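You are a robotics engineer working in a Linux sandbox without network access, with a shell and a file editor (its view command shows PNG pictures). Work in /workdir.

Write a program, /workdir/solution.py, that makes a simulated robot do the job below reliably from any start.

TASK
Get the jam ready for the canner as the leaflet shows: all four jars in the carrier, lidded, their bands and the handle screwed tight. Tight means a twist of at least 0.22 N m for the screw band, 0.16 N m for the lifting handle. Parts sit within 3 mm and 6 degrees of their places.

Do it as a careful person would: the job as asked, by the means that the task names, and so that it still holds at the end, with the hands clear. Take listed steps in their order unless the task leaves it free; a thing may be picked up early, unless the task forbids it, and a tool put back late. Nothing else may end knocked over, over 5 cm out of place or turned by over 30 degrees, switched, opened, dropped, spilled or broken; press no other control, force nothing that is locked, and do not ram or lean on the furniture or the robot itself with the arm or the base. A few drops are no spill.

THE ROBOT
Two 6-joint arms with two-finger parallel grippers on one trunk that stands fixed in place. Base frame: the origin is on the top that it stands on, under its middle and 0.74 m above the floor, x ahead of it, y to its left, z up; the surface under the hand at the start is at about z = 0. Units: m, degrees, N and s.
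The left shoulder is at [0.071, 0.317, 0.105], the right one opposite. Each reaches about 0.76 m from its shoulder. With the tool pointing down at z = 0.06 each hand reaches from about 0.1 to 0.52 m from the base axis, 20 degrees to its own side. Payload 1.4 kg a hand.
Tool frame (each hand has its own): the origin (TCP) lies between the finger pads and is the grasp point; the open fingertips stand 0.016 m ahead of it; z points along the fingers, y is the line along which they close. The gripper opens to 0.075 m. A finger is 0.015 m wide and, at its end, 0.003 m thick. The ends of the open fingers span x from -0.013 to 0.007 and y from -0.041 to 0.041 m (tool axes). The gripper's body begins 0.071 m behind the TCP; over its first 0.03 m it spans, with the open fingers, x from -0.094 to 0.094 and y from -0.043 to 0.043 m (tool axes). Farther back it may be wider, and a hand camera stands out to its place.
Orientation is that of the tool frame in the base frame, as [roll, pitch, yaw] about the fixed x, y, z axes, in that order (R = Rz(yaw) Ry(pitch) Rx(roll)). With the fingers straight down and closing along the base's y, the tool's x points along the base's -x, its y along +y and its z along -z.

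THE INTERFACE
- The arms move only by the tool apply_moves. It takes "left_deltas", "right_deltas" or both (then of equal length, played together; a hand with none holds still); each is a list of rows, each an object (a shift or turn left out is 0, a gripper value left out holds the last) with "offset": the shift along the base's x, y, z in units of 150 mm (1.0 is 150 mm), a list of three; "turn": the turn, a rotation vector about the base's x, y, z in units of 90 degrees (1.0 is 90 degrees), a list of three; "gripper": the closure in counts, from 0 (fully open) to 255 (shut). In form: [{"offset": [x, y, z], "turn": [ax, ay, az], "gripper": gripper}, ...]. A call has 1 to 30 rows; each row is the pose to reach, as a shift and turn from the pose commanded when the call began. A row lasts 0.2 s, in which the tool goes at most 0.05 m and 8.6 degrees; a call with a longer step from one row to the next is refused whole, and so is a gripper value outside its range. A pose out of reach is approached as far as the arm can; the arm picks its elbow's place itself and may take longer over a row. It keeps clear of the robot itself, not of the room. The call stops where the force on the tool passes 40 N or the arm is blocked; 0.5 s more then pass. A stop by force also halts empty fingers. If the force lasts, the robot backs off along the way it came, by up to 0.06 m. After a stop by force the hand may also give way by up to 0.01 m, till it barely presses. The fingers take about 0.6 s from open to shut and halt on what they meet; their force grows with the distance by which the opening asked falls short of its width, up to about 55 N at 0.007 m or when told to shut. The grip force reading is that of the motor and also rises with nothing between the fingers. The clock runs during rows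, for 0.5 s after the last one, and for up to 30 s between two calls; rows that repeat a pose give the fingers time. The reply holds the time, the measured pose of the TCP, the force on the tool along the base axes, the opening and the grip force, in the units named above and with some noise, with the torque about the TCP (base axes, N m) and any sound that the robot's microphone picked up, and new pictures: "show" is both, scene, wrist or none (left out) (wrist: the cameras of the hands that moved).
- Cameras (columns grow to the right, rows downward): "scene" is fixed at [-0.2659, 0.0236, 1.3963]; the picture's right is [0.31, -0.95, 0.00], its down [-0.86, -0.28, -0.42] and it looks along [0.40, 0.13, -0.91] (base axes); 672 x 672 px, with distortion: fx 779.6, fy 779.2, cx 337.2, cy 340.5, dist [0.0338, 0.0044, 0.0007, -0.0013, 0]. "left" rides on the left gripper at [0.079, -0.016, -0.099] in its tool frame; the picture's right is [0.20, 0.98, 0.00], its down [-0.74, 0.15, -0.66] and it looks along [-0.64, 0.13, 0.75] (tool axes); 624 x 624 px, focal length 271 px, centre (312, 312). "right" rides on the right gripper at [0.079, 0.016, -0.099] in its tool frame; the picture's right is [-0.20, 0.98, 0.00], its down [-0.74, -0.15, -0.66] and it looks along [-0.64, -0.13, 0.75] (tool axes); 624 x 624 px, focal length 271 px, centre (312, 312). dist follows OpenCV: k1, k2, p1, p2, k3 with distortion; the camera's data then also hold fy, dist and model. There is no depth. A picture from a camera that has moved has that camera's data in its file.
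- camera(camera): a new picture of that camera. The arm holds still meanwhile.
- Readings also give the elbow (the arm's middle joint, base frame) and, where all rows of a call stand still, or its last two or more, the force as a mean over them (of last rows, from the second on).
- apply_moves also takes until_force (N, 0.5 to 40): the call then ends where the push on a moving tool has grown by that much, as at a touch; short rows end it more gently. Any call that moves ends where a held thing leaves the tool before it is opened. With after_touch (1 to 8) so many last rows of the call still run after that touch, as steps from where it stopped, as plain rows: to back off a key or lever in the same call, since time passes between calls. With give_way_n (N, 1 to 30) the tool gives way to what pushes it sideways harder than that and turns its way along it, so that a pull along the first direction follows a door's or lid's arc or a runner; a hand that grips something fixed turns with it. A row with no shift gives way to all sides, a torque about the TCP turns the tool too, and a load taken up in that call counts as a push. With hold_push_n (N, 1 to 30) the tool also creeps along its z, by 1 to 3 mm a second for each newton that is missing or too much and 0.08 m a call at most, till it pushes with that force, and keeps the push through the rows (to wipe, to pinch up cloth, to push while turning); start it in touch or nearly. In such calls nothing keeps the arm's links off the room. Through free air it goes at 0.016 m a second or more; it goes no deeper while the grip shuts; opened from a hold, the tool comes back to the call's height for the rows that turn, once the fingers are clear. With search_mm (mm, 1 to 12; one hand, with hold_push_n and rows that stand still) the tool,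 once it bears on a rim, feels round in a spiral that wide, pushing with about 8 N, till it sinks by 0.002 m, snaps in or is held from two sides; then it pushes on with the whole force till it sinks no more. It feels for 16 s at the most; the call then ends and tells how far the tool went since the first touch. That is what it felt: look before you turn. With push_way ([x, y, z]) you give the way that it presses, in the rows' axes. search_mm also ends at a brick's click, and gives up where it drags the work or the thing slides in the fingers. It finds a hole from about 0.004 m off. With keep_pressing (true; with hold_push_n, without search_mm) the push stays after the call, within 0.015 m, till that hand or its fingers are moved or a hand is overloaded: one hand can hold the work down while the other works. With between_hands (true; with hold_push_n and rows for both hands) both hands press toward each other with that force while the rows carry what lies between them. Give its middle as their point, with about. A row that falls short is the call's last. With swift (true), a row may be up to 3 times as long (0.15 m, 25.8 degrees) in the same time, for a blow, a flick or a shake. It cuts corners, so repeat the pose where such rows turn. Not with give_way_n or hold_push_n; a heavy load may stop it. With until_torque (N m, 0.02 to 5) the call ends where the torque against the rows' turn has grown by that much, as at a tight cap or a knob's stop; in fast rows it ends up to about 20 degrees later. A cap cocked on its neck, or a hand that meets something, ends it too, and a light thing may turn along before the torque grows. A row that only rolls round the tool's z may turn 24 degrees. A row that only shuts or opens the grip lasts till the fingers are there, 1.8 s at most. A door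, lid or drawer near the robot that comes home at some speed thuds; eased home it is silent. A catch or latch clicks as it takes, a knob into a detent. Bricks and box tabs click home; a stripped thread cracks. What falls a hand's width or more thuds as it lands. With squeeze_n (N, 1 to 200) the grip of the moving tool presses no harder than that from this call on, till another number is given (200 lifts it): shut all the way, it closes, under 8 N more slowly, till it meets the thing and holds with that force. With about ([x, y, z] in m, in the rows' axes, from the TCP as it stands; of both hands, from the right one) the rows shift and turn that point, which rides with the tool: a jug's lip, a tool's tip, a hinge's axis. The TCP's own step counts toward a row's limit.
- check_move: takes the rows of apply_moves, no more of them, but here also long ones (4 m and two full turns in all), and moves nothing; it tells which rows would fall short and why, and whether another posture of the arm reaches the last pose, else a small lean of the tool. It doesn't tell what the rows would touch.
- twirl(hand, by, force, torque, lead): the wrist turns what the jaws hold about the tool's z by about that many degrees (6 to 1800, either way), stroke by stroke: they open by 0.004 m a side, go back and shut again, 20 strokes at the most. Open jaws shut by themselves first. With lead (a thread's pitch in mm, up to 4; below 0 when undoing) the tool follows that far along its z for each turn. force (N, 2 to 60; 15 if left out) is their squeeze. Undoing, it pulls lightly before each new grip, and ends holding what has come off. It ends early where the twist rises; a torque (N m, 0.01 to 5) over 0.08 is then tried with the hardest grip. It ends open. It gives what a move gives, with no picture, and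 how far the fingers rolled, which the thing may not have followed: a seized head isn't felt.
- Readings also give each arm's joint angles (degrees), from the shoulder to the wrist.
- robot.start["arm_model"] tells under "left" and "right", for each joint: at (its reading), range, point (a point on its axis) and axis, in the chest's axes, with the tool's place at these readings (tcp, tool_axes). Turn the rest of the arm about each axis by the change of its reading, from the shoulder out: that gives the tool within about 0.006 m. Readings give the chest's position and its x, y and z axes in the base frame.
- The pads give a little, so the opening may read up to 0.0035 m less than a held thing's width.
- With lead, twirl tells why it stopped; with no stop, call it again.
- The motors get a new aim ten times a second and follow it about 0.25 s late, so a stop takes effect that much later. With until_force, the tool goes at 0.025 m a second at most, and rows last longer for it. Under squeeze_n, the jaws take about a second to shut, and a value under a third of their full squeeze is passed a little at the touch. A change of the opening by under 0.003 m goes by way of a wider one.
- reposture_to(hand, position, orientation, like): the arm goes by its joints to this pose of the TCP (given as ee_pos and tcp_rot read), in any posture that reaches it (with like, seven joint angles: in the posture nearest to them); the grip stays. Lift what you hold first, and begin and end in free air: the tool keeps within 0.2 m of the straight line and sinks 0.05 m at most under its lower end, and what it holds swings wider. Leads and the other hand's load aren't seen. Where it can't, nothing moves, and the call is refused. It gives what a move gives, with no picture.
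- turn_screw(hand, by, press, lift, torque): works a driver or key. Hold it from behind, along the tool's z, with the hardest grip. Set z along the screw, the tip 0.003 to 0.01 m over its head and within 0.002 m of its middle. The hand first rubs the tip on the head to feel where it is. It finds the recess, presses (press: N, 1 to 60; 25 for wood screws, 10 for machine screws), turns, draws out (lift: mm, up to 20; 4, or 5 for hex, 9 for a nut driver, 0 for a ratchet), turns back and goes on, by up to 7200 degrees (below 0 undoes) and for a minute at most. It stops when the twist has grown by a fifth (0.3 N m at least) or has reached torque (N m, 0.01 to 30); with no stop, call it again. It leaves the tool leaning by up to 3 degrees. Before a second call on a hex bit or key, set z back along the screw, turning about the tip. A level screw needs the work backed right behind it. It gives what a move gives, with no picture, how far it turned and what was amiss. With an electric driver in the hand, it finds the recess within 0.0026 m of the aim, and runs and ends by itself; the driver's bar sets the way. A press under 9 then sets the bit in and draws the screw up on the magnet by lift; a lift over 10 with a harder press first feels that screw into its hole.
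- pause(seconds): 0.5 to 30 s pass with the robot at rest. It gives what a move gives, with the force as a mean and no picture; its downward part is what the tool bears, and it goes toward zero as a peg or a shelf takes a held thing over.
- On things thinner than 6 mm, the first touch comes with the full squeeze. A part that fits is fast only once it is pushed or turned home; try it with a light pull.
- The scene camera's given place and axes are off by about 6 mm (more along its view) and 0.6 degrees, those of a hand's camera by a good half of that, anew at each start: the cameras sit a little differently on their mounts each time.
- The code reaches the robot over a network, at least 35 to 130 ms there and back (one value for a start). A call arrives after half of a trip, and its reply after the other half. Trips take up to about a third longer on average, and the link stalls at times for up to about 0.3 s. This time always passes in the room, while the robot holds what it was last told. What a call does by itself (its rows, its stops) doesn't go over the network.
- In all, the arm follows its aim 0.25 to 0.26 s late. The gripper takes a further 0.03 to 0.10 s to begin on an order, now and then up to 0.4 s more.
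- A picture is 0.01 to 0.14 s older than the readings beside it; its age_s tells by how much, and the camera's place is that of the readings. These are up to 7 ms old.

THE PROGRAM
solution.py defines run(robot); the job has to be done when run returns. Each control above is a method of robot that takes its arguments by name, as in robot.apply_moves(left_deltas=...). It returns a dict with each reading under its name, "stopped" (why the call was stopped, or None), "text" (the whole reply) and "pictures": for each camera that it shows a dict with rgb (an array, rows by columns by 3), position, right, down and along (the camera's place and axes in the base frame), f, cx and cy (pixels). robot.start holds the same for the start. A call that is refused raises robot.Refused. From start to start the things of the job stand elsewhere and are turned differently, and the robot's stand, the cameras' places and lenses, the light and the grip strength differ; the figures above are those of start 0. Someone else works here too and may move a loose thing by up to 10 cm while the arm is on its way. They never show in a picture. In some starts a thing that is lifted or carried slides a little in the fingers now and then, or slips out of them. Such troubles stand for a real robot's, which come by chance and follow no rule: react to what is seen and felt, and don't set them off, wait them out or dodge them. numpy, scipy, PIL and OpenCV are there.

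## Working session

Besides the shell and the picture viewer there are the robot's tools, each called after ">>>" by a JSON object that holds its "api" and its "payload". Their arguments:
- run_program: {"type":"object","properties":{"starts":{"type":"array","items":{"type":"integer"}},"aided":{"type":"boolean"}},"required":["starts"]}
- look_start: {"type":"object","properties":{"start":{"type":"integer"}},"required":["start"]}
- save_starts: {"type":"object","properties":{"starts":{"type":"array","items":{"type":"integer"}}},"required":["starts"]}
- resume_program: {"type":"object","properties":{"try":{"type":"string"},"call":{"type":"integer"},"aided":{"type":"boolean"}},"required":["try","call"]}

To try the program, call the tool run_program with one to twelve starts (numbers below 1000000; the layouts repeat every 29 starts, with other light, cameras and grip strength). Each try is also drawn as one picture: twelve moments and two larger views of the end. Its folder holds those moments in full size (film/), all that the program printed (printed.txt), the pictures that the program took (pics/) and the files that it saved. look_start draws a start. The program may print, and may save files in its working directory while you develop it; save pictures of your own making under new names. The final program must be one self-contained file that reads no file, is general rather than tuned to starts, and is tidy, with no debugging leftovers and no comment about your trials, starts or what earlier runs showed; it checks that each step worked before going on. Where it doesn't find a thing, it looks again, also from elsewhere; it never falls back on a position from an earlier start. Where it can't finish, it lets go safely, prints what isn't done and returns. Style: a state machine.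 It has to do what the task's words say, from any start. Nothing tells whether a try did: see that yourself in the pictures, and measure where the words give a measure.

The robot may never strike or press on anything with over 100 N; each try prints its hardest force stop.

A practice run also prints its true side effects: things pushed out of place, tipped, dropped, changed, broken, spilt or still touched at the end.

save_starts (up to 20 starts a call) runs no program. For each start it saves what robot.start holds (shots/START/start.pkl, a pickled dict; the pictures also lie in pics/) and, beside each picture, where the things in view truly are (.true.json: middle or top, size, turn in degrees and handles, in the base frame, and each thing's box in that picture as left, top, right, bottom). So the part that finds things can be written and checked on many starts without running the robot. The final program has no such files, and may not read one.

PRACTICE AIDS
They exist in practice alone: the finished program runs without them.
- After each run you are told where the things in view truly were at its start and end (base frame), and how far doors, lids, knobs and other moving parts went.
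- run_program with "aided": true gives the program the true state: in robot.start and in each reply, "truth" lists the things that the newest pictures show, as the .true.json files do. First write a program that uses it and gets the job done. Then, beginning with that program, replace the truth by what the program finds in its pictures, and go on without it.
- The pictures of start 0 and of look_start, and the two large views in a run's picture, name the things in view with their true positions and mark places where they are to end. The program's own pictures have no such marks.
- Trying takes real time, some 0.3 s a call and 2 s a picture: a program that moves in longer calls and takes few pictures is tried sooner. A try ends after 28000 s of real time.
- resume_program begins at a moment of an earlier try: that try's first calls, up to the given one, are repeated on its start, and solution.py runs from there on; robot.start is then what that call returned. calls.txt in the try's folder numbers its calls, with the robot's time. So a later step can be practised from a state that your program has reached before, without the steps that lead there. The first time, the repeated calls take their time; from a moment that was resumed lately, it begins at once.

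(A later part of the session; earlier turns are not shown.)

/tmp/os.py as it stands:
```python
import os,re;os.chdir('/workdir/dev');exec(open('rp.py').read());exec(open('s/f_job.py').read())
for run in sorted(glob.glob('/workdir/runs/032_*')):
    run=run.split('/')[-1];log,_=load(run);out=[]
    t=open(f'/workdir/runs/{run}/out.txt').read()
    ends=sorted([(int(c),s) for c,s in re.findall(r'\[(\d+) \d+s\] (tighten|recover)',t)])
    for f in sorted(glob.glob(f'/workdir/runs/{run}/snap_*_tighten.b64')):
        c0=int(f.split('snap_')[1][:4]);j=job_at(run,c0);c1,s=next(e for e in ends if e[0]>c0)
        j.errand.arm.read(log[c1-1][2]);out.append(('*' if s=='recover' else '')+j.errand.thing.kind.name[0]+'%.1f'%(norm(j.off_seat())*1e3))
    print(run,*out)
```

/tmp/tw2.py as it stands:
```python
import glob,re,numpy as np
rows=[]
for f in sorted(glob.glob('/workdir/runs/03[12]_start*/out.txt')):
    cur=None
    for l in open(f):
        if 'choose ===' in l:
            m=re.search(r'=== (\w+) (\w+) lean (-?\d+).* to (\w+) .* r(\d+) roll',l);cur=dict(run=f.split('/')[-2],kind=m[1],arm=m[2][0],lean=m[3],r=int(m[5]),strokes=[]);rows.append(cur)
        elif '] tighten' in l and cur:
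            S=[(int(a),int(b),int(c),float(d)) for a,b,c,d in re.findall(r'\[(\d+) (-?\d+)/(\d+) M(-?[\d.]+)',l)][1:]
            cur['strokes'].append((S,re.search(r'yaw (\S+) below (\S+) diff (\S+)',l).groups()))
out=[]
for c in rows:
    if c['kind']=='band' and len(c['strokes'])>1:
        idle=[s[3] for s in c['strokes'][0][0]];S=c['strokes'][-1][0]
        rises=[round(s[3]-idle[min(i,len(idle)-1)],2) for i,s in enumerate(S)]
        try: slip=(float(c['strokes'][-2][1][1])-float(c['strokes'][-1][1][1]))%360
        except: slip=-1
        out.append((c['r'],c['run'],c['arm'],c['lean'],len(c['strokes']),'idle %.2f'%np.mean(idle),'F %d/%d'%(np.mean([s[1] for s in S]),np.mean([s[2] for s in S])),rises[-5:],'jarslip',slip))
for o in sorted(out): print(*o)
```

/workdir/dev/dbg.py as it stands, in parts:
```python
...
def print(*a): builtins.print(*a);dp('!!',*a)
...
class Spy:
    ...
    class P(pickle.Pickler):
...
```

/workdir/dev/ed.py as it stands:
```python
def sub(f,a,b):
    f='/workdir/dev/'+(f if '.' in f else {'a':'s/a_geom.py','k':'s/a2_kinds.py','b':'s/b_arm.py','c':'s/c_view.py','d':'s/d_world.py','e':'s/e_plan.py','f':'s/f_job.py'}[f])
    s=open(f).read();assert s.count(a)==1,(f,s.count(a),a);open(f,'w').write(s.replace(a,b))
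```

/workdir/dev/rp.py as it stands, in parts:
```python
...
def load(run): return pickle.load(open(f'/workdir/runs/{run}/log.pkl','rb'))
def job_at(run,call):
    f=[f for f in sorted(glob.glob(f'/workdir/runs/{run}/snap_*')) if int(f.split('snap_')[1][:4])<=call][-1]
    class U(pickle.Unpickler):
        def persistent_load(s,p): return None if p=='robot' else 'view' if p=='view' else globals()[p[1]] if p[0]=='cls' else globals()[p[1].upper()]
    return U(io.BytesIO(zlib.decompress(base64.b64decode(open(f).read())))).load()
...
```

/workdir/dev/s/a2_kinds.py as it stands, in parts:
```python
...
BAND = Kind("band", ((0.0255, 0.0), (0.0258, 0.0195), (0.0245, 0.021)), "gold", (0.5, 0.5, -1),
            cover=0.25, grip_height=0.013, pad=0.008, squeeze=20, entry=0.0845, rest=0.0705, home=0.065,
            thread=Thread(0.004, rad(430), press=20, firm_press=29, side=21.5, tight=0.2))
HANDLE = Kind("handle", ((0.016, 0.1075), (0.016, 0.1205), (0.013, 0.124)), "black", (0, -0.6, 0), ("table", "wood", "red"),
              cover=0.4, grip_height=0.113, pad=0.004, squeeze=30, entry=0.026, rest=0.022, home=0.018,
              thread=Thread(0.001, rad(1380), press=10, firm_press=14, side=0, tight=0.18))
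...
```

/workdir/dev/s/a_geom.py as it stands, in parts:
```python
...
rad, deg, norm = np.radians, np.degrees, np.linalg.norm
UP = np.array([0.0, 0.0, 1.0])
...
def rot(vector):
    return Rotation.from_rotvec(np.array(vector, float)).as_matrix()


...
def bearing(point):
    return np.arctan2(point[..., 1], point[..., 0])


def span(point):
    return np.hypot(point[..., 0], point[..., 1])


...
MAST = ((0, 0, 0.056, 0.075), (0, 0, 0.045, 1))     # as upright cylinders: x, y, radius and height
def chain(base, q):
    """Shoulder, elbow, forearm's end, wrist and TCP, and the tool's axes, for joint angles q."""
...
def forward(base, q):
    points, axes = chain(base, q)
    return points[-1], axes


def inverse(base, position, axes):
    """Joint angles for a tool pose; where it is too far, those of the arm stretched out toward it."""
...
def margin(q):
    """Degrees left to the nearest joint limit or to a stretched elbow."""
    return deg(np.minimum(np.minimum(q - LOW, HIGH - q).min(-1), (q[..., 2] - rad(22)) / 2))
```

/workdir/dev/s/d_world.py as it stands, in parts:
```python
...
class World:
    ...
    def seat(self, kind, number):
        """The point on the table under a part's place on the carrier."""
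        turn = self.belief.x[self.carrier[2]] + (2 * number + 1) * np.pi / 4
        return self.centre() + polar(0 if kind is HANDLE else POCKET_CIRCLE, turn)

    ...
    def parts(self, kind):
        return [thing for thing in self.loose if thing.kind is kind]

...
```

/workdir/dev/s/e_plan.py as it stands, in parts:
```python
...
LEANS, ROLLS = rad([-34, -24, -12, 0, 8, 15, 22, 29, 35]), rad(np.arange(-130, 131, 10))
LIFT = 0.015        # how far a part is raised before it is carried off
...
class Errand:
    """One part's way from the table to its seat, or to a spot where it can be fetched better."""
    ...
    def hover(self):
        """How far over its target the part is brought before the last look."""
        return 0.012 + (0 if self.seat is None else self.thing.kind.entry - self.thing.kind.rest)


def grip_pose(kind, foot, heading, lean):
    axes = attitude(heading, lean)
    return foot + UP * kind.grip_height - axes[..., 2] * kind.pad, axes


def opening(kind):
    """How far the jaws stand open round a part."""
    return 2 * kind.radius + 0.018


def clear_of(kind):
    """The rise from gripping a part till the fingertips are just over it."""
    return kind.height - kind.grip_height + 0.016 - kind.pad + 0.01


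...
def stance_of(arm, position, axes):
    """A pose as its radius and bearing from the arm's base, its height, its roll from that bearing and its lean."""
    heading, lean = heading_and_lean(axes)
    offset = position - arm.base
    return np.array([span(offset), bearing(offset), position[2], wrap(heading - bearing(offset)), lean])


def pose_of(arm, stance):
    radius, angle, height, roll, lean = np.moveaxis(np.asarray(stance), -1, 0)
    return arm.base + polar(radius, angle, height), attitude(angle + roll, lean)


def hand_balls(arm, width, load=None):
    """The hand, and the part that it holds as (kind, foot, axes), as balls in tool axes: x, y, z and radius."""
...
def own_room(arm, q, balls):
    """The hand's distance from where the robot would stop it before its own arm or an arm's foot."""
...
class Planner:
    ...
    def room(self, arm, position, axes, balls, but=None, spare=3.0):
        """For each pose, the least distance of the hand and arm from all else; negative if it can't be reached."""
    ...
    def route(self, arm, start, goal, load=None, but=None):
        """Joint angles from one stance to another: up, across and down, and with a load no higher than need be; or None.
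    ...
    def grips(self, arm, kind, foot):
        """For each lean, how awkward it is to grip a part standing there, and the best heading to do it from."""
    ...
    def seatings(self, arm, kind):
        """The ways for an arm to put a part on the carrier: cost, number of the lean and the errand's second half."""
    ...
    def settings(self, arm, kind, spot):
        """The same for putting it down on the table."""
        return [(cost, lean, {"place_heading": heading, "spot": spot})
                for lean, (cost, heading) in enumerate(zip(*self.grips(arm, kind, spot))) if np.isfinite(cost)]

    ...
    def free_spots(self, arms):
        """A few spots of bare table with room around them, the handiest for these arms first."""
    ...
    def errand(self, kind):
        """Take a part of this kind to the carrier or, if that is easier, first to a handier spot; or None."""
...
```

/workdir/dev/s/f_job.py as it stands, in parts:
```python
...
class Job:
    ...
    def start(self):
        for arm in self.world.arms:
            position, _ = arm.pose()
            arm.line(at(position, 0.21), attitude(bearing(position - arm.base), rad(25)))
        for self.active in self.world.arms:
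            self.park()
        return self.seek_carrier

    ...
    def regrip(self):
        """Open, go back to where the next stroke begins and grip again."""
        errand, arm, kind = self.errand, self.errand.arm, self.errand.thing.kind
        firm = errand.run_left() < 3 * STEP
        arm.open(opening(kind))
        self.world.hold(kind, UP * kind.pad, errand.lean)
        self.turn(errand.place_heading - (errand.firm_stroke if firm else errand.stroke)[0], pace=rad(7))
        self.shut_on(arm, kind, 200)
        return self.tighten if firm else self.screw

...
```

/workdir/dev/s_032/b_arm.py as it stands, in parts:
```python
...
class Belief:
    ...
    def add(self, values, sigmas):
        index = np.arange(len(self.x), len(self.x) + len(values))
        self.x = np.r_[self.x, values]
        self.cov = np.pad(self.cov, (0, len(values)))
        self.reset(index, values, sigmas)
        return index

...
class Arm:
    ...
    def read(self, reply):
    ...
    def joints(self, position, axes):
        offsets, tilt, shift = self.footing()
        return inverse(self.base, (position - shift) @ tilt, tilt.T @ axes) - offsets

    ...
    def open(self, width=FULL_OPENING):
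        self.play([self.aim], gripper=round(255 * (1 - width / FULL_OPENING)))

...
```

```bash
cd /workdir; cat > /tmp/b2.py <<'P'
import sys,pickle,numpy as np,glob,re
exec(''.join(open(f'/workdir/dev/s/{n}.py').read() for n in 'a_geom a2_kinds b_arm c_view d_world e_plan'.split()))
np.set_printoptions(precision=0,suppress=True,linewidth=220)
rows=[]
for f in sorted(glob.glob('/workdir/runs/03[125]*/log.pkl')):
    log,_=pickle.load(open(f,'rb'));P={}
    for i,(n,k,o) in enumerate(log,1):
        if 'left_ee_pos' not in o: continue
        def rd(h): return np.array(o[h+'_ee_pos']),Rotation.from_euler('xyz',o[h+'_tcp_rot'],degrees=True).as_matrix()
        if n=='reposture_to': P[k['hand']]=(np.array(k['position']),Rotation.from_euler('xyz',k['orientation'],degrees=True).as_matrix());continue
        if n!='apply_moves': continue
        h='left' if 'left_deltas' in k else 'right';R=k[h+'_deltas']
        if h not in P:
            st=pickle.load(open('/workdir/shots/0/start.pkl','rb'));P[h]=None
        m=re.search(r"out of reach.*?row (\d+).*?short by (\S+)",o['text'])
        if P[h] is None:   # first call: take the end reading as the aim (rough), fixed at next reposture
            s=re.search(r'start(\d+)',f)[1];P[h]='first'
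        if isinstance(P[h],str):
            # aim at the start is the start reading: recover from the first reply of the other kind
            p0=log[0][2];P[h]=None
        rows.append((f,i,h,R,o,m))
print(len(rows))
P
cat > /tmp/b3.py <<'P'
import os,re;os.chdir('/workdir/dev');exec(open('rp.py').read());exec(open('s/f_job.py').read())
out=[]
for d in sorted(glob.glob('/workdir/runs/03[25]_*')):
    run=d.split('/')[-1];log,_=load(run);snaps={int(f.split('snap_')[1][:4]) for f in glob.glob(d+'/snap_*')};P=None;refused=False
    for i,(n,k,o) in enumerate(log,1):
        if i-1 in snaps:
            W=job_at(run,i-1).world;P={a.name:forward(a.base,a.aim) for a in W.arms}
        if P is None: continue
        if n=='reposture_to': P[k['hand']]=(np.array(k['position']),Rotation.from_euler('xyz',k['orientation'],degrees=True).as_matrix())
        if n!='apply_moves': continue
        h='left' if 'left_deltas' in k else 'right';p0,a0=P[h];base=np.array([.06,.3 if h=='left' else -.3,0])
        ps=[(p0+.15*np.array(r['offset']),rot(np.array(r['turn'])*rad(90))@a0) for r in k[h+'_deltas']]
        m=re.search(r"out of reach.*?row (\d+).*?body; short by (\S+)",o['text'])
        good=ps[:int(m[1])-1] if m else [] if o['stopped'] or 'out of reach' in o['text'] else ps
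        for p,a in good: out.append((run,i,h,inverse(base,p,a),o[h+'_grip_width'],0))
        if m: out.append((run,i,h,inverse(base,*ps[int(m[1])-1]),o[h+'_grip_width'],float(m[2])))
        P[h]=ps[-1]
pickle.dump(out,open('/tmp/aims.pkl','wb'));print(len(out),sum(o[5]>0 for o in out))
P
python /tmp/b3.py; cat > /tmp/b4.py <<'P'
import os,re;os.chdir('/workdir/dev');exec(open('rp.py').read())
np.set_printoptions(precision=0,suppress=True,linewidth=220)
D=pickle.load(open('/tmp/aims.pkl','rb'));A={h:types.SimpleNamespace(side=s,base=np.array([.06,.3*s,0])) for h,s in(('left',1),('right',-1))};A['left'].other=A['right'];A['right'].other=A['left']
B={};R=[]
for run,i,h,q,w,s in D:
    a=A[h];key=(h,round(w,3));B.setdefault(key,None)
    if B[key] is None: B[key]=hand_balls(a,w)
    b=B[key];(sh,el,_,_,p),ax=chain(a.base,q)
    if min(span(p),span(p-a.base))>.3 and not s: continue
    H=p+b[:,:3]@ax.T
    arm=np.min([norm(H-(sh+t*(el-sh)),axis=-1)-r for t,r in((0,.053),(.25,.04),(.5,.04),(.75,.04))],0)-b[:,3]
    foot=np.min([(abs(H-x.base)-[.046,.112,.08]).max(-1) for x in A.values()],0)-b[:,3]
    cyl=np.min([np.maximum(span(H)-r,H[:,2]-hh) for _,_,r,hh in MAST],0)-b[:,3]
    R.append((s,run,i,h,arm.min(),foot.min(),cyl.min(),arm.argmin(),foot.argmin(),cyl.argmin(),H[arm.argmin()]-a.base,H[foot.argmin()]-a.base,H[cyl.argmin()],H,b[:,3]))
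pickle.dump(R,open('/tmp/gaps.pkl','wb'))
def show(r): print('%.0f'%(r[0]*1e3),*r[1:4],'arm %.0f foot %.0f mast %.0f'%tuple(np.array(r[4:7])*1e3),r[7:10],r[10+np.argmin(r[4:7])]*1e3)
for r in R:
    if r[0] and r[1]!='032_start62': show(r)
for k,n in ((4,'arm'),(5,'foot'),(6,'mast')):
    print('closest good',n);seen=set()
    for r in sorted((r for r in R if not r[0]),key=lambda r:r[k]):
        if (r[1],r[2]//8) not in seen: seen.add((r[1],r[2]//8));show(r)
        if len(seen)>9: break
P
python /tmp/b4.py
```

```text
97873 31
3 035_start42 338 left arm 65 foot 19 mast -1 (np.int64(0), np.int64(0), np.int64(58)) [53. 13. 65.]
4 035_start42 349 left arm 77 foot 22 mast -2 (np.int64(0), np.int64(0), np.int64(64)) [43. 33. 71.]
4 035_start46 294 right arm 83 foot 51 mast -10 (np.int64(0), np.int64(0), np.int64(18)) [ 30. -34.  51.]
10 035_start46 298 right arm 96 foot 54 mast -13 (np.int64(0), np.int64(0), np.int64(18)) [ 40. -16.  50.]
6 035_start46 302 right arm 112 foot 69 mast -8 (np.int64(0), np.int64(0), np.int64(16)) [ 46. -12.  47.]
8 035_start46 322 right arm 116 foot 74 mast -6 (np.int64(0), np.int64(0), np.int64(16)) [49. -9. 31.]
3 035_start57 364 left arm 3 foot 35 mast 166 (np.int64(0), np.int64(56), np.int64(46)) [ 33. -50. 164.]
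3 035_start57 365 left arm -10 foot 53 mast 217 (np.int64(0), np.int64(0), np.int64(71)) [ 57. -19. 151.]
8 035_start57 368 left arm -0 foot 59 mast 204 (np.int64(0), np.int64(66), np.int64(71)) [ 51. -30. 164.]
14 035_start57 371 left arm 1 foot 54 mast 199 (np.int64(0), np.int64(66), np.int64(71)) [ 47. -33. 166.]
9 035_start57 374 left arm 0 foot 55 mast 200 (np.int64(0), np.int64(66), np.int64(71)) [ 49. -33. 165.]
11 035_start57 377 left arm 0 foot 53 mast 201 (np.int64(0), np.int64(66), np.int64(71)) [ 48. -32. 166.]
12 035_start57 380 left arm -0 foot 55 mast 201 (np.int64(0), np.int64(66), np.int64(71)) [ 49. -32. 164.]
11 035_start57 383 left arm -1 foot 56 mast 203 (np.int64(0), np.int64(66), np.int64(71)) [ 50. -31. 164.]
closest good arm
0 032_start62 617 left arm -36 foot -5 mast 140 (np.int64(0), np.int64(51), np.int64(3)) [ -5.  -4. 168.]
0 032_start62 605 left arm -34 foot -6 mast 135 (np.int64(0), np.int64(51), np.int64(3)) [ -6.  -7. 166.]
0 035_start57 459 left arm -33 foot 23 mast 225 (np.int64(0), np.int64(46), np.int64(71)) [ 12.  -7. 175.]
0 035_start57 446 left arm -32 foot 32 mast 234 (np.int64(0), np.int64(46), np.int64(0)) [ 18.  -2. 167.]
0 032_start62 628 left arm -24 foot 29 mast 171 (np.int64(0), np.int64(56), np.int64(2)) [ 14. -12. 168.]
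0 035_start57 448 left arm -22 foot 38 mast 254 (np.int64(0), np.int64(61), np.int64(0)) [ 20.  18. 175.]
0 032_start62 615 left arm -15 foot -23 mast 113 (np.int64(0), np.int64(15), np.int64(3)) [ 22. -58.  57.]
0 035_start57 469 left arm -9 foot 36 mast 232 (np.int64(0), np.int64(16), np.int64(0)) [ 47. -13. 161.]
0 035_start57 472 left arm -2 foot 32 mast 230 (np.int64(0), np.int64(16), np.int64(0)) [ 45. -15. 193.]
0 032_start71 175 left arm -2 foot 20 mast 152 (np.int64(16), np.int64(16), np.int64(0)) [ 59. -39. 100.]
closest good foot
0 032_start62 603 left arm -13 foot -24 mast 109 (np.int64(0), np.int64(15), np.int64(3)) [ 22. -62.  56.]
0 032_start62 615 left arm -15 foot -23 mast 113 (np.int64(0), np.int64(15), np.int64(3)) [ 22. -58.  57.]
0 032_start62 617 left arm -32 foot -21 mast 130 (np.int64(0), np.int64(46), np.int64(3)) [-15.  -8. 171.]
0 032_start62 628 left arm -9 foot -14 mast 138 (np.int64(0), np.int64(45), np.int64(6)) [ 30. -98.  64.]
0 032_start76 206 left arm 252 foot -8 mast 100 (np.int64(0), np.int64(58), np.int64(0)) [  33. -496.   64.]
0 035_start57 485 left arm 37 foot -8 mast 358 (np.int64(0), np.int64(0), np.int64(0)) [ 35. 122.  90.]
0 032_start76 211 left arm 249 foot -7 mast 98 (np.int64(0), np.int64(58), np.int64(0)) [  35. -495.   71.]
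0 032_start62 504 left arm 224 foot -6 mast 48 (np.int64(41), np.int64(51), np.int64(36)) [ -34. -494.   71.]
0 032_start62 536 left arm 228 foot -5 mast 44 (np.int64(41), np.int64(51), np.int64(36)) [ -41. -494.   75.]
0 032_start62 474 right arm 39 foot -5 mast 27 (np.int64(56), np.int64(46), np.int64(38)) [-18. 107.  64.]
closest good mast
0 035_start46 309 right arm 209 foot 72 mast -15 (np.int64(0), np.int64(43), np.int64(0)) [ 48.  -3. 138.]
0 035_start59 283 right arm 194 foot 84 mast -9 (np.int64(0), np.int64(38), np.int64(0)) [ 52. -15. 158.]
0 035_start46 294 right arm 76 foot 53 mast -8 (np.int64(0), np.int64(0), np.int64(23)) [ 37. -28.  67.]
0 035_start59 275 right arm 182 foot 82 mast -8 (np.int64(0), np.int64(5), np.int64(0)) [ 49. -26. 135.]
0 035_start59 442 right arm 211 foot 27 mast -6 (np.int64(0), np.int64(38), np.int64(0)) [ 44.  35. 114.]
0 035_start59 450 right arm 211 foot 27 mast -6 (np.int64(0), np.int64(33), np.int64(0)) [ 44.  36. 115.]
0 035_start59 305 right arm 190 foot 82 mast -5 (np.int64(0), np.int64(5), np.int64(0)) [ 55. -18. 149.]
0 035_start59 303 right arm 176 foot 91 mast -5 (np.int64(0), np.int64(5), np.int64(0)) [ 48. -34. 112.]
0 035_start59 470 right arm 193 foot 16 mast -4 (np.int64(0), np.int64(43), np.int64(0)) [65.  4. 89.]
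0 035_start46 328 right arm 186 foot 82 mast -3 (np.int64(0), np.int64(43), np.int64(0)) [ 54. -26. 133.]
```

```bash
cd /workdir/dev; cat > /tmp/g6.py <<'P'
import os,re;os.chdir('/workdir/dev');exec(open('rp.py').read());exec(open('s/f_job.py').read())
np.set_printoptions(precision=0,suppress=True,linewidth=250)
j=job_at('035_start91',404);W=j.world;P=j.planner
t=W.parts(BAND)[0];foot=W.foot(t);print(foot*1e3,P.liked_roll,P.setbacks.values())
for arm in W.arms[1:]:
    headings=bearing(foot-arm.base)+ROLLS
    position,axes=grip_pose(BAND,foot+UP*np.array([0,clear_of(BAND)])[:,None,None,None],headings,LEANS[:,None])
    least=P.room(arm,position,axes,hand_balls(arm,opening(BAND)),foot).min(0)
    print('   ',deg(ROLLS))
    for l,r in zip(LEANS,least):
        if r.max()>-.02: print('%3.0f'%deg(l),np.clip(r*1e3,-99,99))
    print(P.grips(arm,BAND,foot))
P
python /tmp/g6.py; sed -i "s/03\[12\]_start/035_start/" /tmp/tw2.py; sed -i 's/for a,b,c,d in re.findall(r.\\\[(\\d+) (-?\\d+)\/(\\d+) M(-?\[\\d.\]+).,l)\]\[1:\]/&[:-1]/' /tmp/tw2.py; python /tmp/tw2.py | cut -c1-150
```

```text
[  21. -151.    0.] 0.8726646259971648 dict_values([1])
    [-130. -120. -110. -100.  -90.  -80.  -70.  -60.  -50.  -40.  -30.  -20.  -10.    0.   10.   20.   30.   40.   50.   60.   70.   80.   90.  100.  110.  120.  130.]
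-34 [-36. -26. -19. -16. -11.  -6.  -4.  -1.   2. -18. -35. -43. -68. -68. -43. -30. -11.   1.  -4.  -8.  -9. -10. -14. -99. -99. -99. -99.]
-24 [-37. -26. -17. -17. -14.  -9.  -4.  -2.   2. -17. -28. -43. -61. -60. -43. -27. -11.   2.  -3.  -8. -10. -12. -15. -18. -99. -99. -99.]
-12 [-33. -27. -17. -15. -17. -13.  -9.  -3.   2.  -4. -10. -11. -16. -17. -11.  -9.  -4.   3.  -3.  -7. -11. -14. -17. -14. -14. -17. -20.]
  0 [-24. -19. -16.  -8. -15. -18. -14.  -9.  -3.   2.   3.   4.  -8. -18. -21. -18.  -9.   2.  -2.  -7. -14. -18. -15. -11. -14. -16. -99.]
  8 [-99. -19. -13.  -9. -12. -19. -18. -14.  -8.  -3.   2.  -5. -21. -33. -37. -31. -18.  -2.  -5. -10. -19. -17. -13. -10. -14. -99. -99.]
 15 [-99. -99. -13. -10. -12. -17. -21. -17. -13.  -6.  -4.  -9. -27. -41. -46. -37. -21.  -5.  -7. -15. -20. -17. -12. -12. -14. -99. -99.]
 22 [-99. -99. -99. -10. -11. -15. -21. -21. -16. -11. -10. -12. -32. -49. -55. -42. -23. -17.  -9. -19. -20. -16. -11. -10. -99. -99. -99.]
 29 [-99. -99. -99. -99. -11. -13. -18. -24. -20. -14. -15. -14. -33. -50. -57. -42. -28. -13. -13. -23. -21. -16. -11. -99. -99. -99. -99.]
 35 [-99. -99. -99. -99. -11. -12. -19. -25. -23. -18. -19. -15. -29. -43. -46. -43. -25. -18. -17. -24. -21. -17. -99. -99. -99. -99. -99.]
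(array([inf, inf, inf,  3., inf, inf, inf, inf, inf]), array([-0., -0., -0.,  1., -0., -0., -0., -0., -0.]))
146 035_start67 r 0 2 idle 0.11 F 26/18 [0.01, 0.04, 0.16, 0.24, 0.26] jarslip 17.0
175 035_start57 l 0 3 idle 0.11 F 26/19 [0.22, 0.22, 0.28] jarslip 29.0
196 035_start48 r 8 2 idle 0.11 F 26/20 [0.02, 0.05, 0.1, 0.27, 0.36] jarslip 14.0
209 035_start67 r 15 2 idle 0.01 F 26/22 [-0.01, 0.01, 0.17, 0.28, 0.37] jarslip 18.0
216 035_start48 r 15 2 idle 0.03 F 28/20 [0.05, -0.01, 0.26, 0.3, 0.25] jarslip 24.0
230 035_start91 l 8 2 idle 0.03 F 29/20 [-0.04, -0.03, 0.11, 0.32, 0.25] jarslip 16.0
234 035_start67 r 8 2 idle 0.12 F 28/18 [-0.01, -0.05, 0.07, 0.3, 0.29] jarslip 16.0
245 035_start42 l 8 2 idle 0.12 F 27/17 [-0.01, 0.03, 0.25, 0.23, 0.19] jarslip 20.0
247 035_start59 l 15 2 idle 0.06 F 29/21 [-0.04, 0.15, 0.37, 0.25, 0.25] jarslip 27.0
256 035_start57 l 15 2 idle 0.06 F 30/20 [-0.07, -0.01, 0.1, 0.29, 0.27] jarslip 18.0
261 035_start46 l 15 2 idle 0.04 F 29/21 [0.0, 0.04, 0.04, 0.32, 0.3] jarslip 16.0
264 035_start57 l 15 2 idle 0.02 F 28/19 [0.29, -0.12, 0.25, 0.29, 0.34] jarslip 32.0
273 035_start91 l 15 2 idle 0.18 F 28/16 [-0.06, 0.05, 0.26, 0.15, 0.26] jarslip 28.0
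276 035_start42 l 8 2 idle 0.17 F 27/18 [-0.01, 0.06, 0.19, 0.22, 0.25] jarslip 29.0
277 035_start67 r 15 2 idle 0.04 F 29/22 [-0.01, 0.0, 0.12, 0.37] jarslip 6.0
290 035_start48 r 15 2 idle 0.16 F 27/16 [-0.01, 0.02, 0.19, 0.21, 0.26] jarslip 22.0
303 035_start48 r 15 2 idle 0.15 F 28/15 [-0.01, 0.04, 0.2, 0.24, 0.3] jarslip 24.0
307 035_start91 l 15 2 idle 0.17 F 28/16 [-0.03, 0.17, 0.18, 0.25, 0.25] jarslip 28.0
314 035_start51 l 15 2 idle 0.09 F 28/20 [-0.04, -0.03, 0.23, 0.27, 0.23] jarslip 17.0
315 035_start46 r 15 2 idle 0.02 F 28/15 [0.43, -0.01, 0.23, 0.25, 0.28] jarslip 32.0
330 035_start53 l 15 2 idle 0.16 F 28/18 [0.02, 0.04, 0.29, 0.2, 0.24] jarslip 26.0
336 035_start65 l 15 2 idle 0.08 F 29/20 [-0.08, 0.08, 0.17, 0.34, 0.2] jarslip 28.0
337 035_start42 l 15 2 idle 0.18 F 26/16 [-0.01, -0.02, 0.24, 0.25, 0.33] jarslip 26.0
347 035_start59 r 15 3 idle 0.21 F 26/16 [0.21, 0.25, 0.23] jarslip 30.0
360 035_start42 l 29 2 idle 0.24 F 27/15 [0.0, 0.08, 0.18, 0.15, 0.27] jarslip 25.0
362 035_start53 l 22 2 idle 0.17 F 28/16 [0.05, 0.02, 0.16, 0.26, 0.19] jarslip 18.0
370 035_start51 l 15 2 idle 0.06 F 27/20 [0.03, -0.03, 0.21, 0.29, 0.34] jarslip 20.0
378 035_start63 l 15 2 idle 0.07 F 27/20 [0.0, -0.04, 0.11, 0.3, 0.33] jarslip 17.0
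382 035_start46 r 15 2 idle 0.08 F 26/20 [-0.07, 0.02, 0.22, 0.28, 0.28] jarslip 25.0
390 035_start59 r 15 2 idle 0.04 F 26/20 [-0.02, 0.13, 0.27, 0.19, 0.25] jarslip 27.0
392 035_start46 r 22 2 idle 0.18 F 27/17 [0.04, 0.05, 0.17, 0.19, 0.26] jarslip 21.0
397 035_start51 l 29 2 idle 0.26 F 27/17 [0.01, 0.06, 0.2, 0.22, 0.18] jarslip 26.0
398 035_start65 l 22 2 idle 0.19 F 26/17 [-0.01, 0.01, 0.14, 0.26, 0.24] jarslip 16.0
402 035_start98 l 15 2 idle 0.17 F 26/17 [-0.02, 0.03, 0.22, 0.25, 0.3] jarslip 25.0
415 035_start65 l 15 2 idle 0.03 F 27/20 [-0.02, 0.02, 0.12, 0.23, 0.28] jarslip 18.0
417 035_start63 r 15 2 idle 0.06 F 26/20 [-0.02, 0.0, 0.2, 0.19, 0.25] jarslip 25.0
421 035_start53 l 22 2 idle 0.20 F 27/18 [-0.03, 0.04, 0.24, 0.26, 0.24] jarslip 26.0
433 035_start98 r 15 2 idle 0.04 F 27/20 [-0.03, 0.02, 0.12, 0.3, 0.26] jarslip 18.0
437 035_start59 r 22 2 idle 0.25 F 27/17 [-0.04, 0.06, 0.21, 0.27, 0.24] jarslip 28.0
443 035_start51 l 22 2 idle 0.09 F 27/22 [0.02, 0.01, 0.31, 0.23, 0.37] jarslip 22.0
447 035_start53 l 22 3 idle 0.04 F 28/23 [0.23, 0.22, 0.22] jarslip 27.0
456 035_start63 l 22 2 idle 0.06 F 28/22 [0.03, -0.04, 0.13, 0.31, 0.35] jarslip 15.0
467 035_start65 l 22 2 idle 0.04 F 28/21 [0.02, 0.07, 0.27, 0.24, 0.24] jarslip 26.0
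487 035_start98 l 22 3 idle 0.08 F 26/22 [0.19, 0.26, 0.23] jarslip 27.0
493 035_start63 r 22 3 idle 0.17 F 25/17 [0.2, 0.27, 0.25] jarslip 26.0
498 035_start98 r 22 3 idle 0.25 F 24/17 [0.13, 0.21, 0.21, 0.14] jarslip 35.0
```

```bash
cd /workdir/dev; cp -r s s_035; python - <<'P'
from ed import sub
sub('e','''    """The hand's distance from where the robot would stop it before its own arm or an arm's foot."""''','''    """The hand's distance from where the robot would stop it before its own arm, an arm's foot or the mast."""''')
sub('e','''    return (np.min(gaps, 0) - balls[:, 3]).min(-1)''','''    gaps += [np.maximum(span(hand) - radius, hand[..., 2] - height) for _, _, radius, height in MAST]
    return (np.min(gaps, 0) - balls[:, 3]).min(-1)''')
sub('a','''MAST = ((0, 0, 0.056, 0.075), (0, 0, 0.045, 1))''','''MAST = ((0, 0, 0.056, 0.075), (0, 0, 0.042, 1))''')
sub('a','''WRIST = ''','''SAG = 0.00045       # how far the readings sink for each newton that the hand presses down
WRIST = ''')
sub('e','''            able = free & (own_room(arm, q + strain, balls) > 0.008) & (margin(q + strain) > 2) & (loads.max(1) < 1.01)
''','''            aims = arm.joints(position - UP * SAG * press, axes) + strain
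            able = free & (own_room(arm, aims, balls) > 0.009) & (margin(aims) > 2) & (loads.max(1) < 1.01)
''')
sub('k','firm_press=29, side=21.5,','firm_press=27.5, side=21.5,')
P
cat > /tmp/s1.py <<'P'
import os,re,sys;os.chdir('/workdir/dev');exec(open('rp.py').read());exec(open('s/f_job.py').read())
runs=sorted(glob.glob('/workdir/runs/03[125]_*'),key=lambda d:int(d.split('start')[1])%29)[int(sys.argv[1])::2]
for d in runs:
    run=d.split('/')[-1];t=open(d+'/out.txt').read();m=re.search(r'\[(\d+) \d+s\] choose === band',t)
    if not m: continue
    j=job_at(run,int(m[1]));W=j.world;P=j.planner;P.liked_roll=0;out=''
    W.loose=[t for t in W.loose if t.kind is HANDLE]
    for n in range(4):
        W.seated[BAND]=set(range(4))-{n};best=None
        ways=[(c,a,l,e) for a in W.arms for c,l,e in P.seatings(a,BAND)]
        if not ways: out+=' | NONE';continue
        c,a,l,e=min(ways,key=lambda w:w[0]);b=bearing(W.seat(BAND,n)-a.base)
        out+=' | %s r%.0f l%.0f %.0f [%.0f %.0f] %.0f c%.1f n%d'%(a.name[0],span(W.seat(BAND,n)-a.base)*1e3,deg(LEANS[l]),deg(np.ptp(e['stroke'])),*deg(np.array(e['firm_stroke'])-b),e['side'],c,len(ways))
    W.seated[BAND]=set(range(4));W.loose=[];out+=' || h n%d'%sum(len(P.seatings(a,HANDLE)) for a in W.arms)
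    print(int(run.split('start')[1])%29,run[1:3],out,flush=True)
P
python /tmp/s1.py 0 > /tmp/sa.txt & python /tmp/s1.py 1 > /tmp/sb.txt; wait; cat /tmp/sa.txt /tmp/sb.txt | sort -n
```

```text
1 35  | l r247 l8 180 [40 -50] 22 c1.7 n11 | l r195 l0 180 [40 -50] 22 c2.0 n9 | l r284 l8 140 [40 -50] 22 c1.9 n13 | l r322 l15 180 [50 -40] -22 c1.6 n12 || h n9
2 32  | l r375 l15 180 [40 -50] 22 c1.6 n6 | l r283 l15 180 [40 -50] 22 c1.6 n7 | l r309 l15 180 [40 -50] 22 c1.6 n7 | l r396 l15 180 [40 -50] 22 c1.8 n6 || h n5
4 32  | l r232 l8 180 [40 -50] 22 c1.7 n7 | l r185 l0 180 [40 -20] -22 c2.7 n4 | l r275 l15 180 [50 -40] -22 c1.6 n11 | l r308 l15 180 [50 -40] -22 c1.6 n6 || h n6
4 35  | l r230 l8 180 [40 -50] 22 c1.7 n7 | l r183 l0 180 [40 -20] -22 c2.7 n4 | l r273 l15 180 [50 -40] -22 c1.6 n11 | l r307 l15 180 [50 -40] -22 c1.6 n6 || h n6
5 35  | l r455 l22 140 [60 0] -22 c3.7 n4 | l r379 l15 180 [40 -50] 22 c1.6 n10 | r r417 l15 180 [30 -50] 22 c2.2 n9 | r r493 l22 120 [-10 -60] 22 c5.4 n3 || h n6
7 35  | l r415 l15 180 [30 -50] 22 c2.1 n5 | l r336 l15 180 [40 -50] 22 c1.6 n6 | l r398 l15 180 [40 -50] 22 c1.8 n9 | l r467 l22 140 [60 0] -22 c4.0 n4 || h n5
9 35  | r r276 l15 180 [50 -40] -22 c1.6 n11 | r r209 l8 180 [10 -50] 22 c2.0 n9 | r r147 l0 80 [10 -50] 22 c4.5 n2 | r r234 l8 180 [50 -40] -22 c1.7 n7 || h n7
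11 32  | l r488 l22 120 [-10 -60] 22 c5.5 n3 | l r402 l15 180 [50 -30] -22 c1.9 n5 | r r433 l15 180 [30 -50] 22 c2.5 n9 | r r499 l22 120 [60 10] -22 c6.2 n3 || h n5
13 35  | l r361 l15 180 [50 -40] -22 c1.6 n6 | l r276 l15 180 [40 -50] 22 c1.6 n7 | l r245 l8 180 [40 -50] 22 c1.7 n7 | l r337 l15 180 [50 -40] -22 c1.6 n6 || h n5Traceback (most recent call last):
  File "/tmp/s1.py", line 10, in <module>
    ways=[(c,a,l,e) for a in W.arms for c,l,e in P.seatings(a,BAND)]
                                                 ~~~~~~~~~~^^^^^^^^
  File "/workdir/dev/s/e_plan.py", line 246, in seatings
    for lean, (cost, heading) in enumerate(zip(*self.grips(arm, kind, foot))):
                                                ~~~~~~~~~~^^^^^^^^^^^^^^^^^
  File "/workdir/dev/s/e_plan.py", line 206, in grips
    spare = margin(arm.joints(position, axes)).min(0)
                   ~~~~~~~~~~^^^^^^^^^^^^^^^^
  File "/workdir/dev/s/b_arm.py", line 96, in joints
    offsets, tilt, shift = self.footing()
                           ~~~~~~~~~~~~^^
  File "/workdir/dev/s/b_arm.py", line 87, in footing
    tilt, home = about(0, errors[..., 15]) @ about(1, errors[..., 16]), forward(self.base, self.home + errors[..., :6])[0]
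                          ~~~~~~^^^^^^^^^
IndexError: index 15 is out of bounds for axis 0 with size 15
Traceback (most recent call last):
  File "/tmp/s1.py", line 10, in <module>
    ways=[(c,a,l,e) for a in W.arms for c,l,e in P.seatings(a,BAND)]
                                                 ~~~~~~~~~~^^^^^^^^
  File "/workdir/dev/s/e_plan.py", line 246, in seatings
    for lean, (cost, heading) in enumerate(zip(*self.grips(arm, kind, foot))):
                                                ~~~~~~~~~~^^^^^^^^^^^^^^^^^
  File "/workdir/dev/s/e_plan.py", line 206, in grips
    spare = margin(arm.joints(position, axes)).min(0)
                   ~~~~~~~~~~^^^^^^^^^^^^^^^^
  File "/workdir/dev/s/b_arm.py", line 96, in joints
    offsets, tilt, shift = self.footing()
                           ~~~~~~~~~~~~^^
  File "/workdir/dev/s/b_arm.py", line 87, in footing
    tilt, home = about(0, errors[..., 15]) @ about(1, errors[..., 16]), forward(self.base, self.home + errors[..., :6])[0]
                          ~~~~~~^^^^^^^^^
IndexError: index 15 is out of bounds for axis 0 with size 15
```

```bash
cd /workdir/dev; cat >> /tmp/g6.py <<'P'
arm=W.arms[1]
for spot in P.free_spots([arm]):
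    ways=P.settings(arm,BAND,spot);costs,headings=P.grips(arm,BAND,foot)
    for c,l,e in ways:
        if not np.isfinite(costs[l]): continue
        E=Errand(arm,t,LEANS[l],headings[l],**e);position,axes=grip_pose(BAND,foot,E.pick_heading,E.lean)
        over=grip_pose(BAND,spot+UP*E.hover(),E.place_heading,E.lean);load=(BAND,axes.T@(foot-position),axes.T)
        s0=stance_of(arm,position+UP*LIFT,axes);r=P.route(arm,s0,stance_of(arm,*over),load,foot)
        balls=hand_balls(arm,2*BAND.radius,load)
        print(spot*1e3,deg(LEANS[l]),r is not None,[round(float(P.room(arm,*pose_of(arm,s0+[0,0,z,0,0]),balls,foot))*1e3) for z in np.arange(0,.15,.015)])
print(P.errand(BAND))
P
python /tmp/g6.py | tail -18 | cut -c1-250
```

```text
[  21. -151.    0.] 0.8726646259971648 dict_values([1])
    [-130. -120. -110. -100.  -90.  -80.  -70.  -60.  -50.  -40.  -30.  -20.  -10.    0.   10.   20.   30.   40.   50.   60.   70.   80.   90.  100.  110.  120.  130.]
-34 [-36. -26. -19. -16. -11.  -6.  -4.  -1.   2. -18. -35. -42. -65. -65. -41. -30. -11.   1.  -4.  -8.  -9. -10. -14. -99. -99. -99. -99.]
-24 [-37. -26. -17. -17. -14.  -9.  -4.  -2.   2. -17. -28. -40. -58. -57. -40. -27. -11.   2.  -3.  -8. -10. -12. -15. -18. -99. -99. -99.]
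-12 [-33. -27. -17. -15. -17. -13.  -9.  -3.   2.  -4.  -7.  -8. -13. -14.  -8.  -6.  -4.   3.  -3.  -7. -11. -14. -17. -14. -14. -17. -20.]
  0 [-24. -19. -16.  -8. -15. -18. -14.  -9.  -3.   2.   6.   4.  -8. -18. -21. -18.  -9.   2.  -2.  -7. -14. -18. -15. -11. -14. -16. -99.]
  8 [-99. -19. -13.  -9. -12. -19. -18. -14.  -8.  -3.   2.  -5. -21. -33. -37. -31. -18.  -2.  -5. -10. -19. -17. -13. -10. -14. -99. -99.]
 15 [-99. -99. -13. -10. -12. -17. -21. -17. -13.  -6.  -4.  -9. -27. -41. -46. -37. -21.  -5.  -7. -15. -20. -17. -12. -12. -14. -99. -99.]
 22 [-99. -99. -99. -10. -11. -15. -21. -21. -16. -11. -10. -12. -32. -49. -55. -42. -23. -17.  -9. -19. -20. -16. -11. -10. -99. -99. -99.]
 29 [-99. -99. -99. -99. -11. -13. -18. -24. -20. -14. -15. -14. -33. -50. -57. -42. -28. -13. -13. -23. -21. -16. -11. -99. -99. -99. -99.]
 35 [-99. -99. -99. -99. -11. -12. -19. -25. -23. -18. -19. -15. -29. -43. -46. -43. -25. -18. -17. -24. -21. -17. -99. -99. -99. -99. -99.]
(array([inf, inf, inf,  3., inf, inf, inf, inf, inf]), array([-0., -0., -0.,  1., -0., -0., -0., -0., -0.]))
[136. -20.   0.] 0.0 False [7, 7, 7, 7, 7, 10, 10, 10, -1000, -1000]
[ 296. -132.    0.] 0.0 False [7, 7, 7, 7, 7, 10, 10, 10, -1000, -1000]
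[ 344. -244.    0.] 0.0 False [7, 7, 7, 7, 7, 10, 10, 10, -1000, -1000]
[ 344. -356.    0.] 0.0 True [7, 7, 7, 7, 7, 10, 10, 10, -1000, -1000]
[232. -68.   0.] 0.0 False [7, 7, 7, 7, 7, 10, 10, 10, -1000, -1000]
None
```

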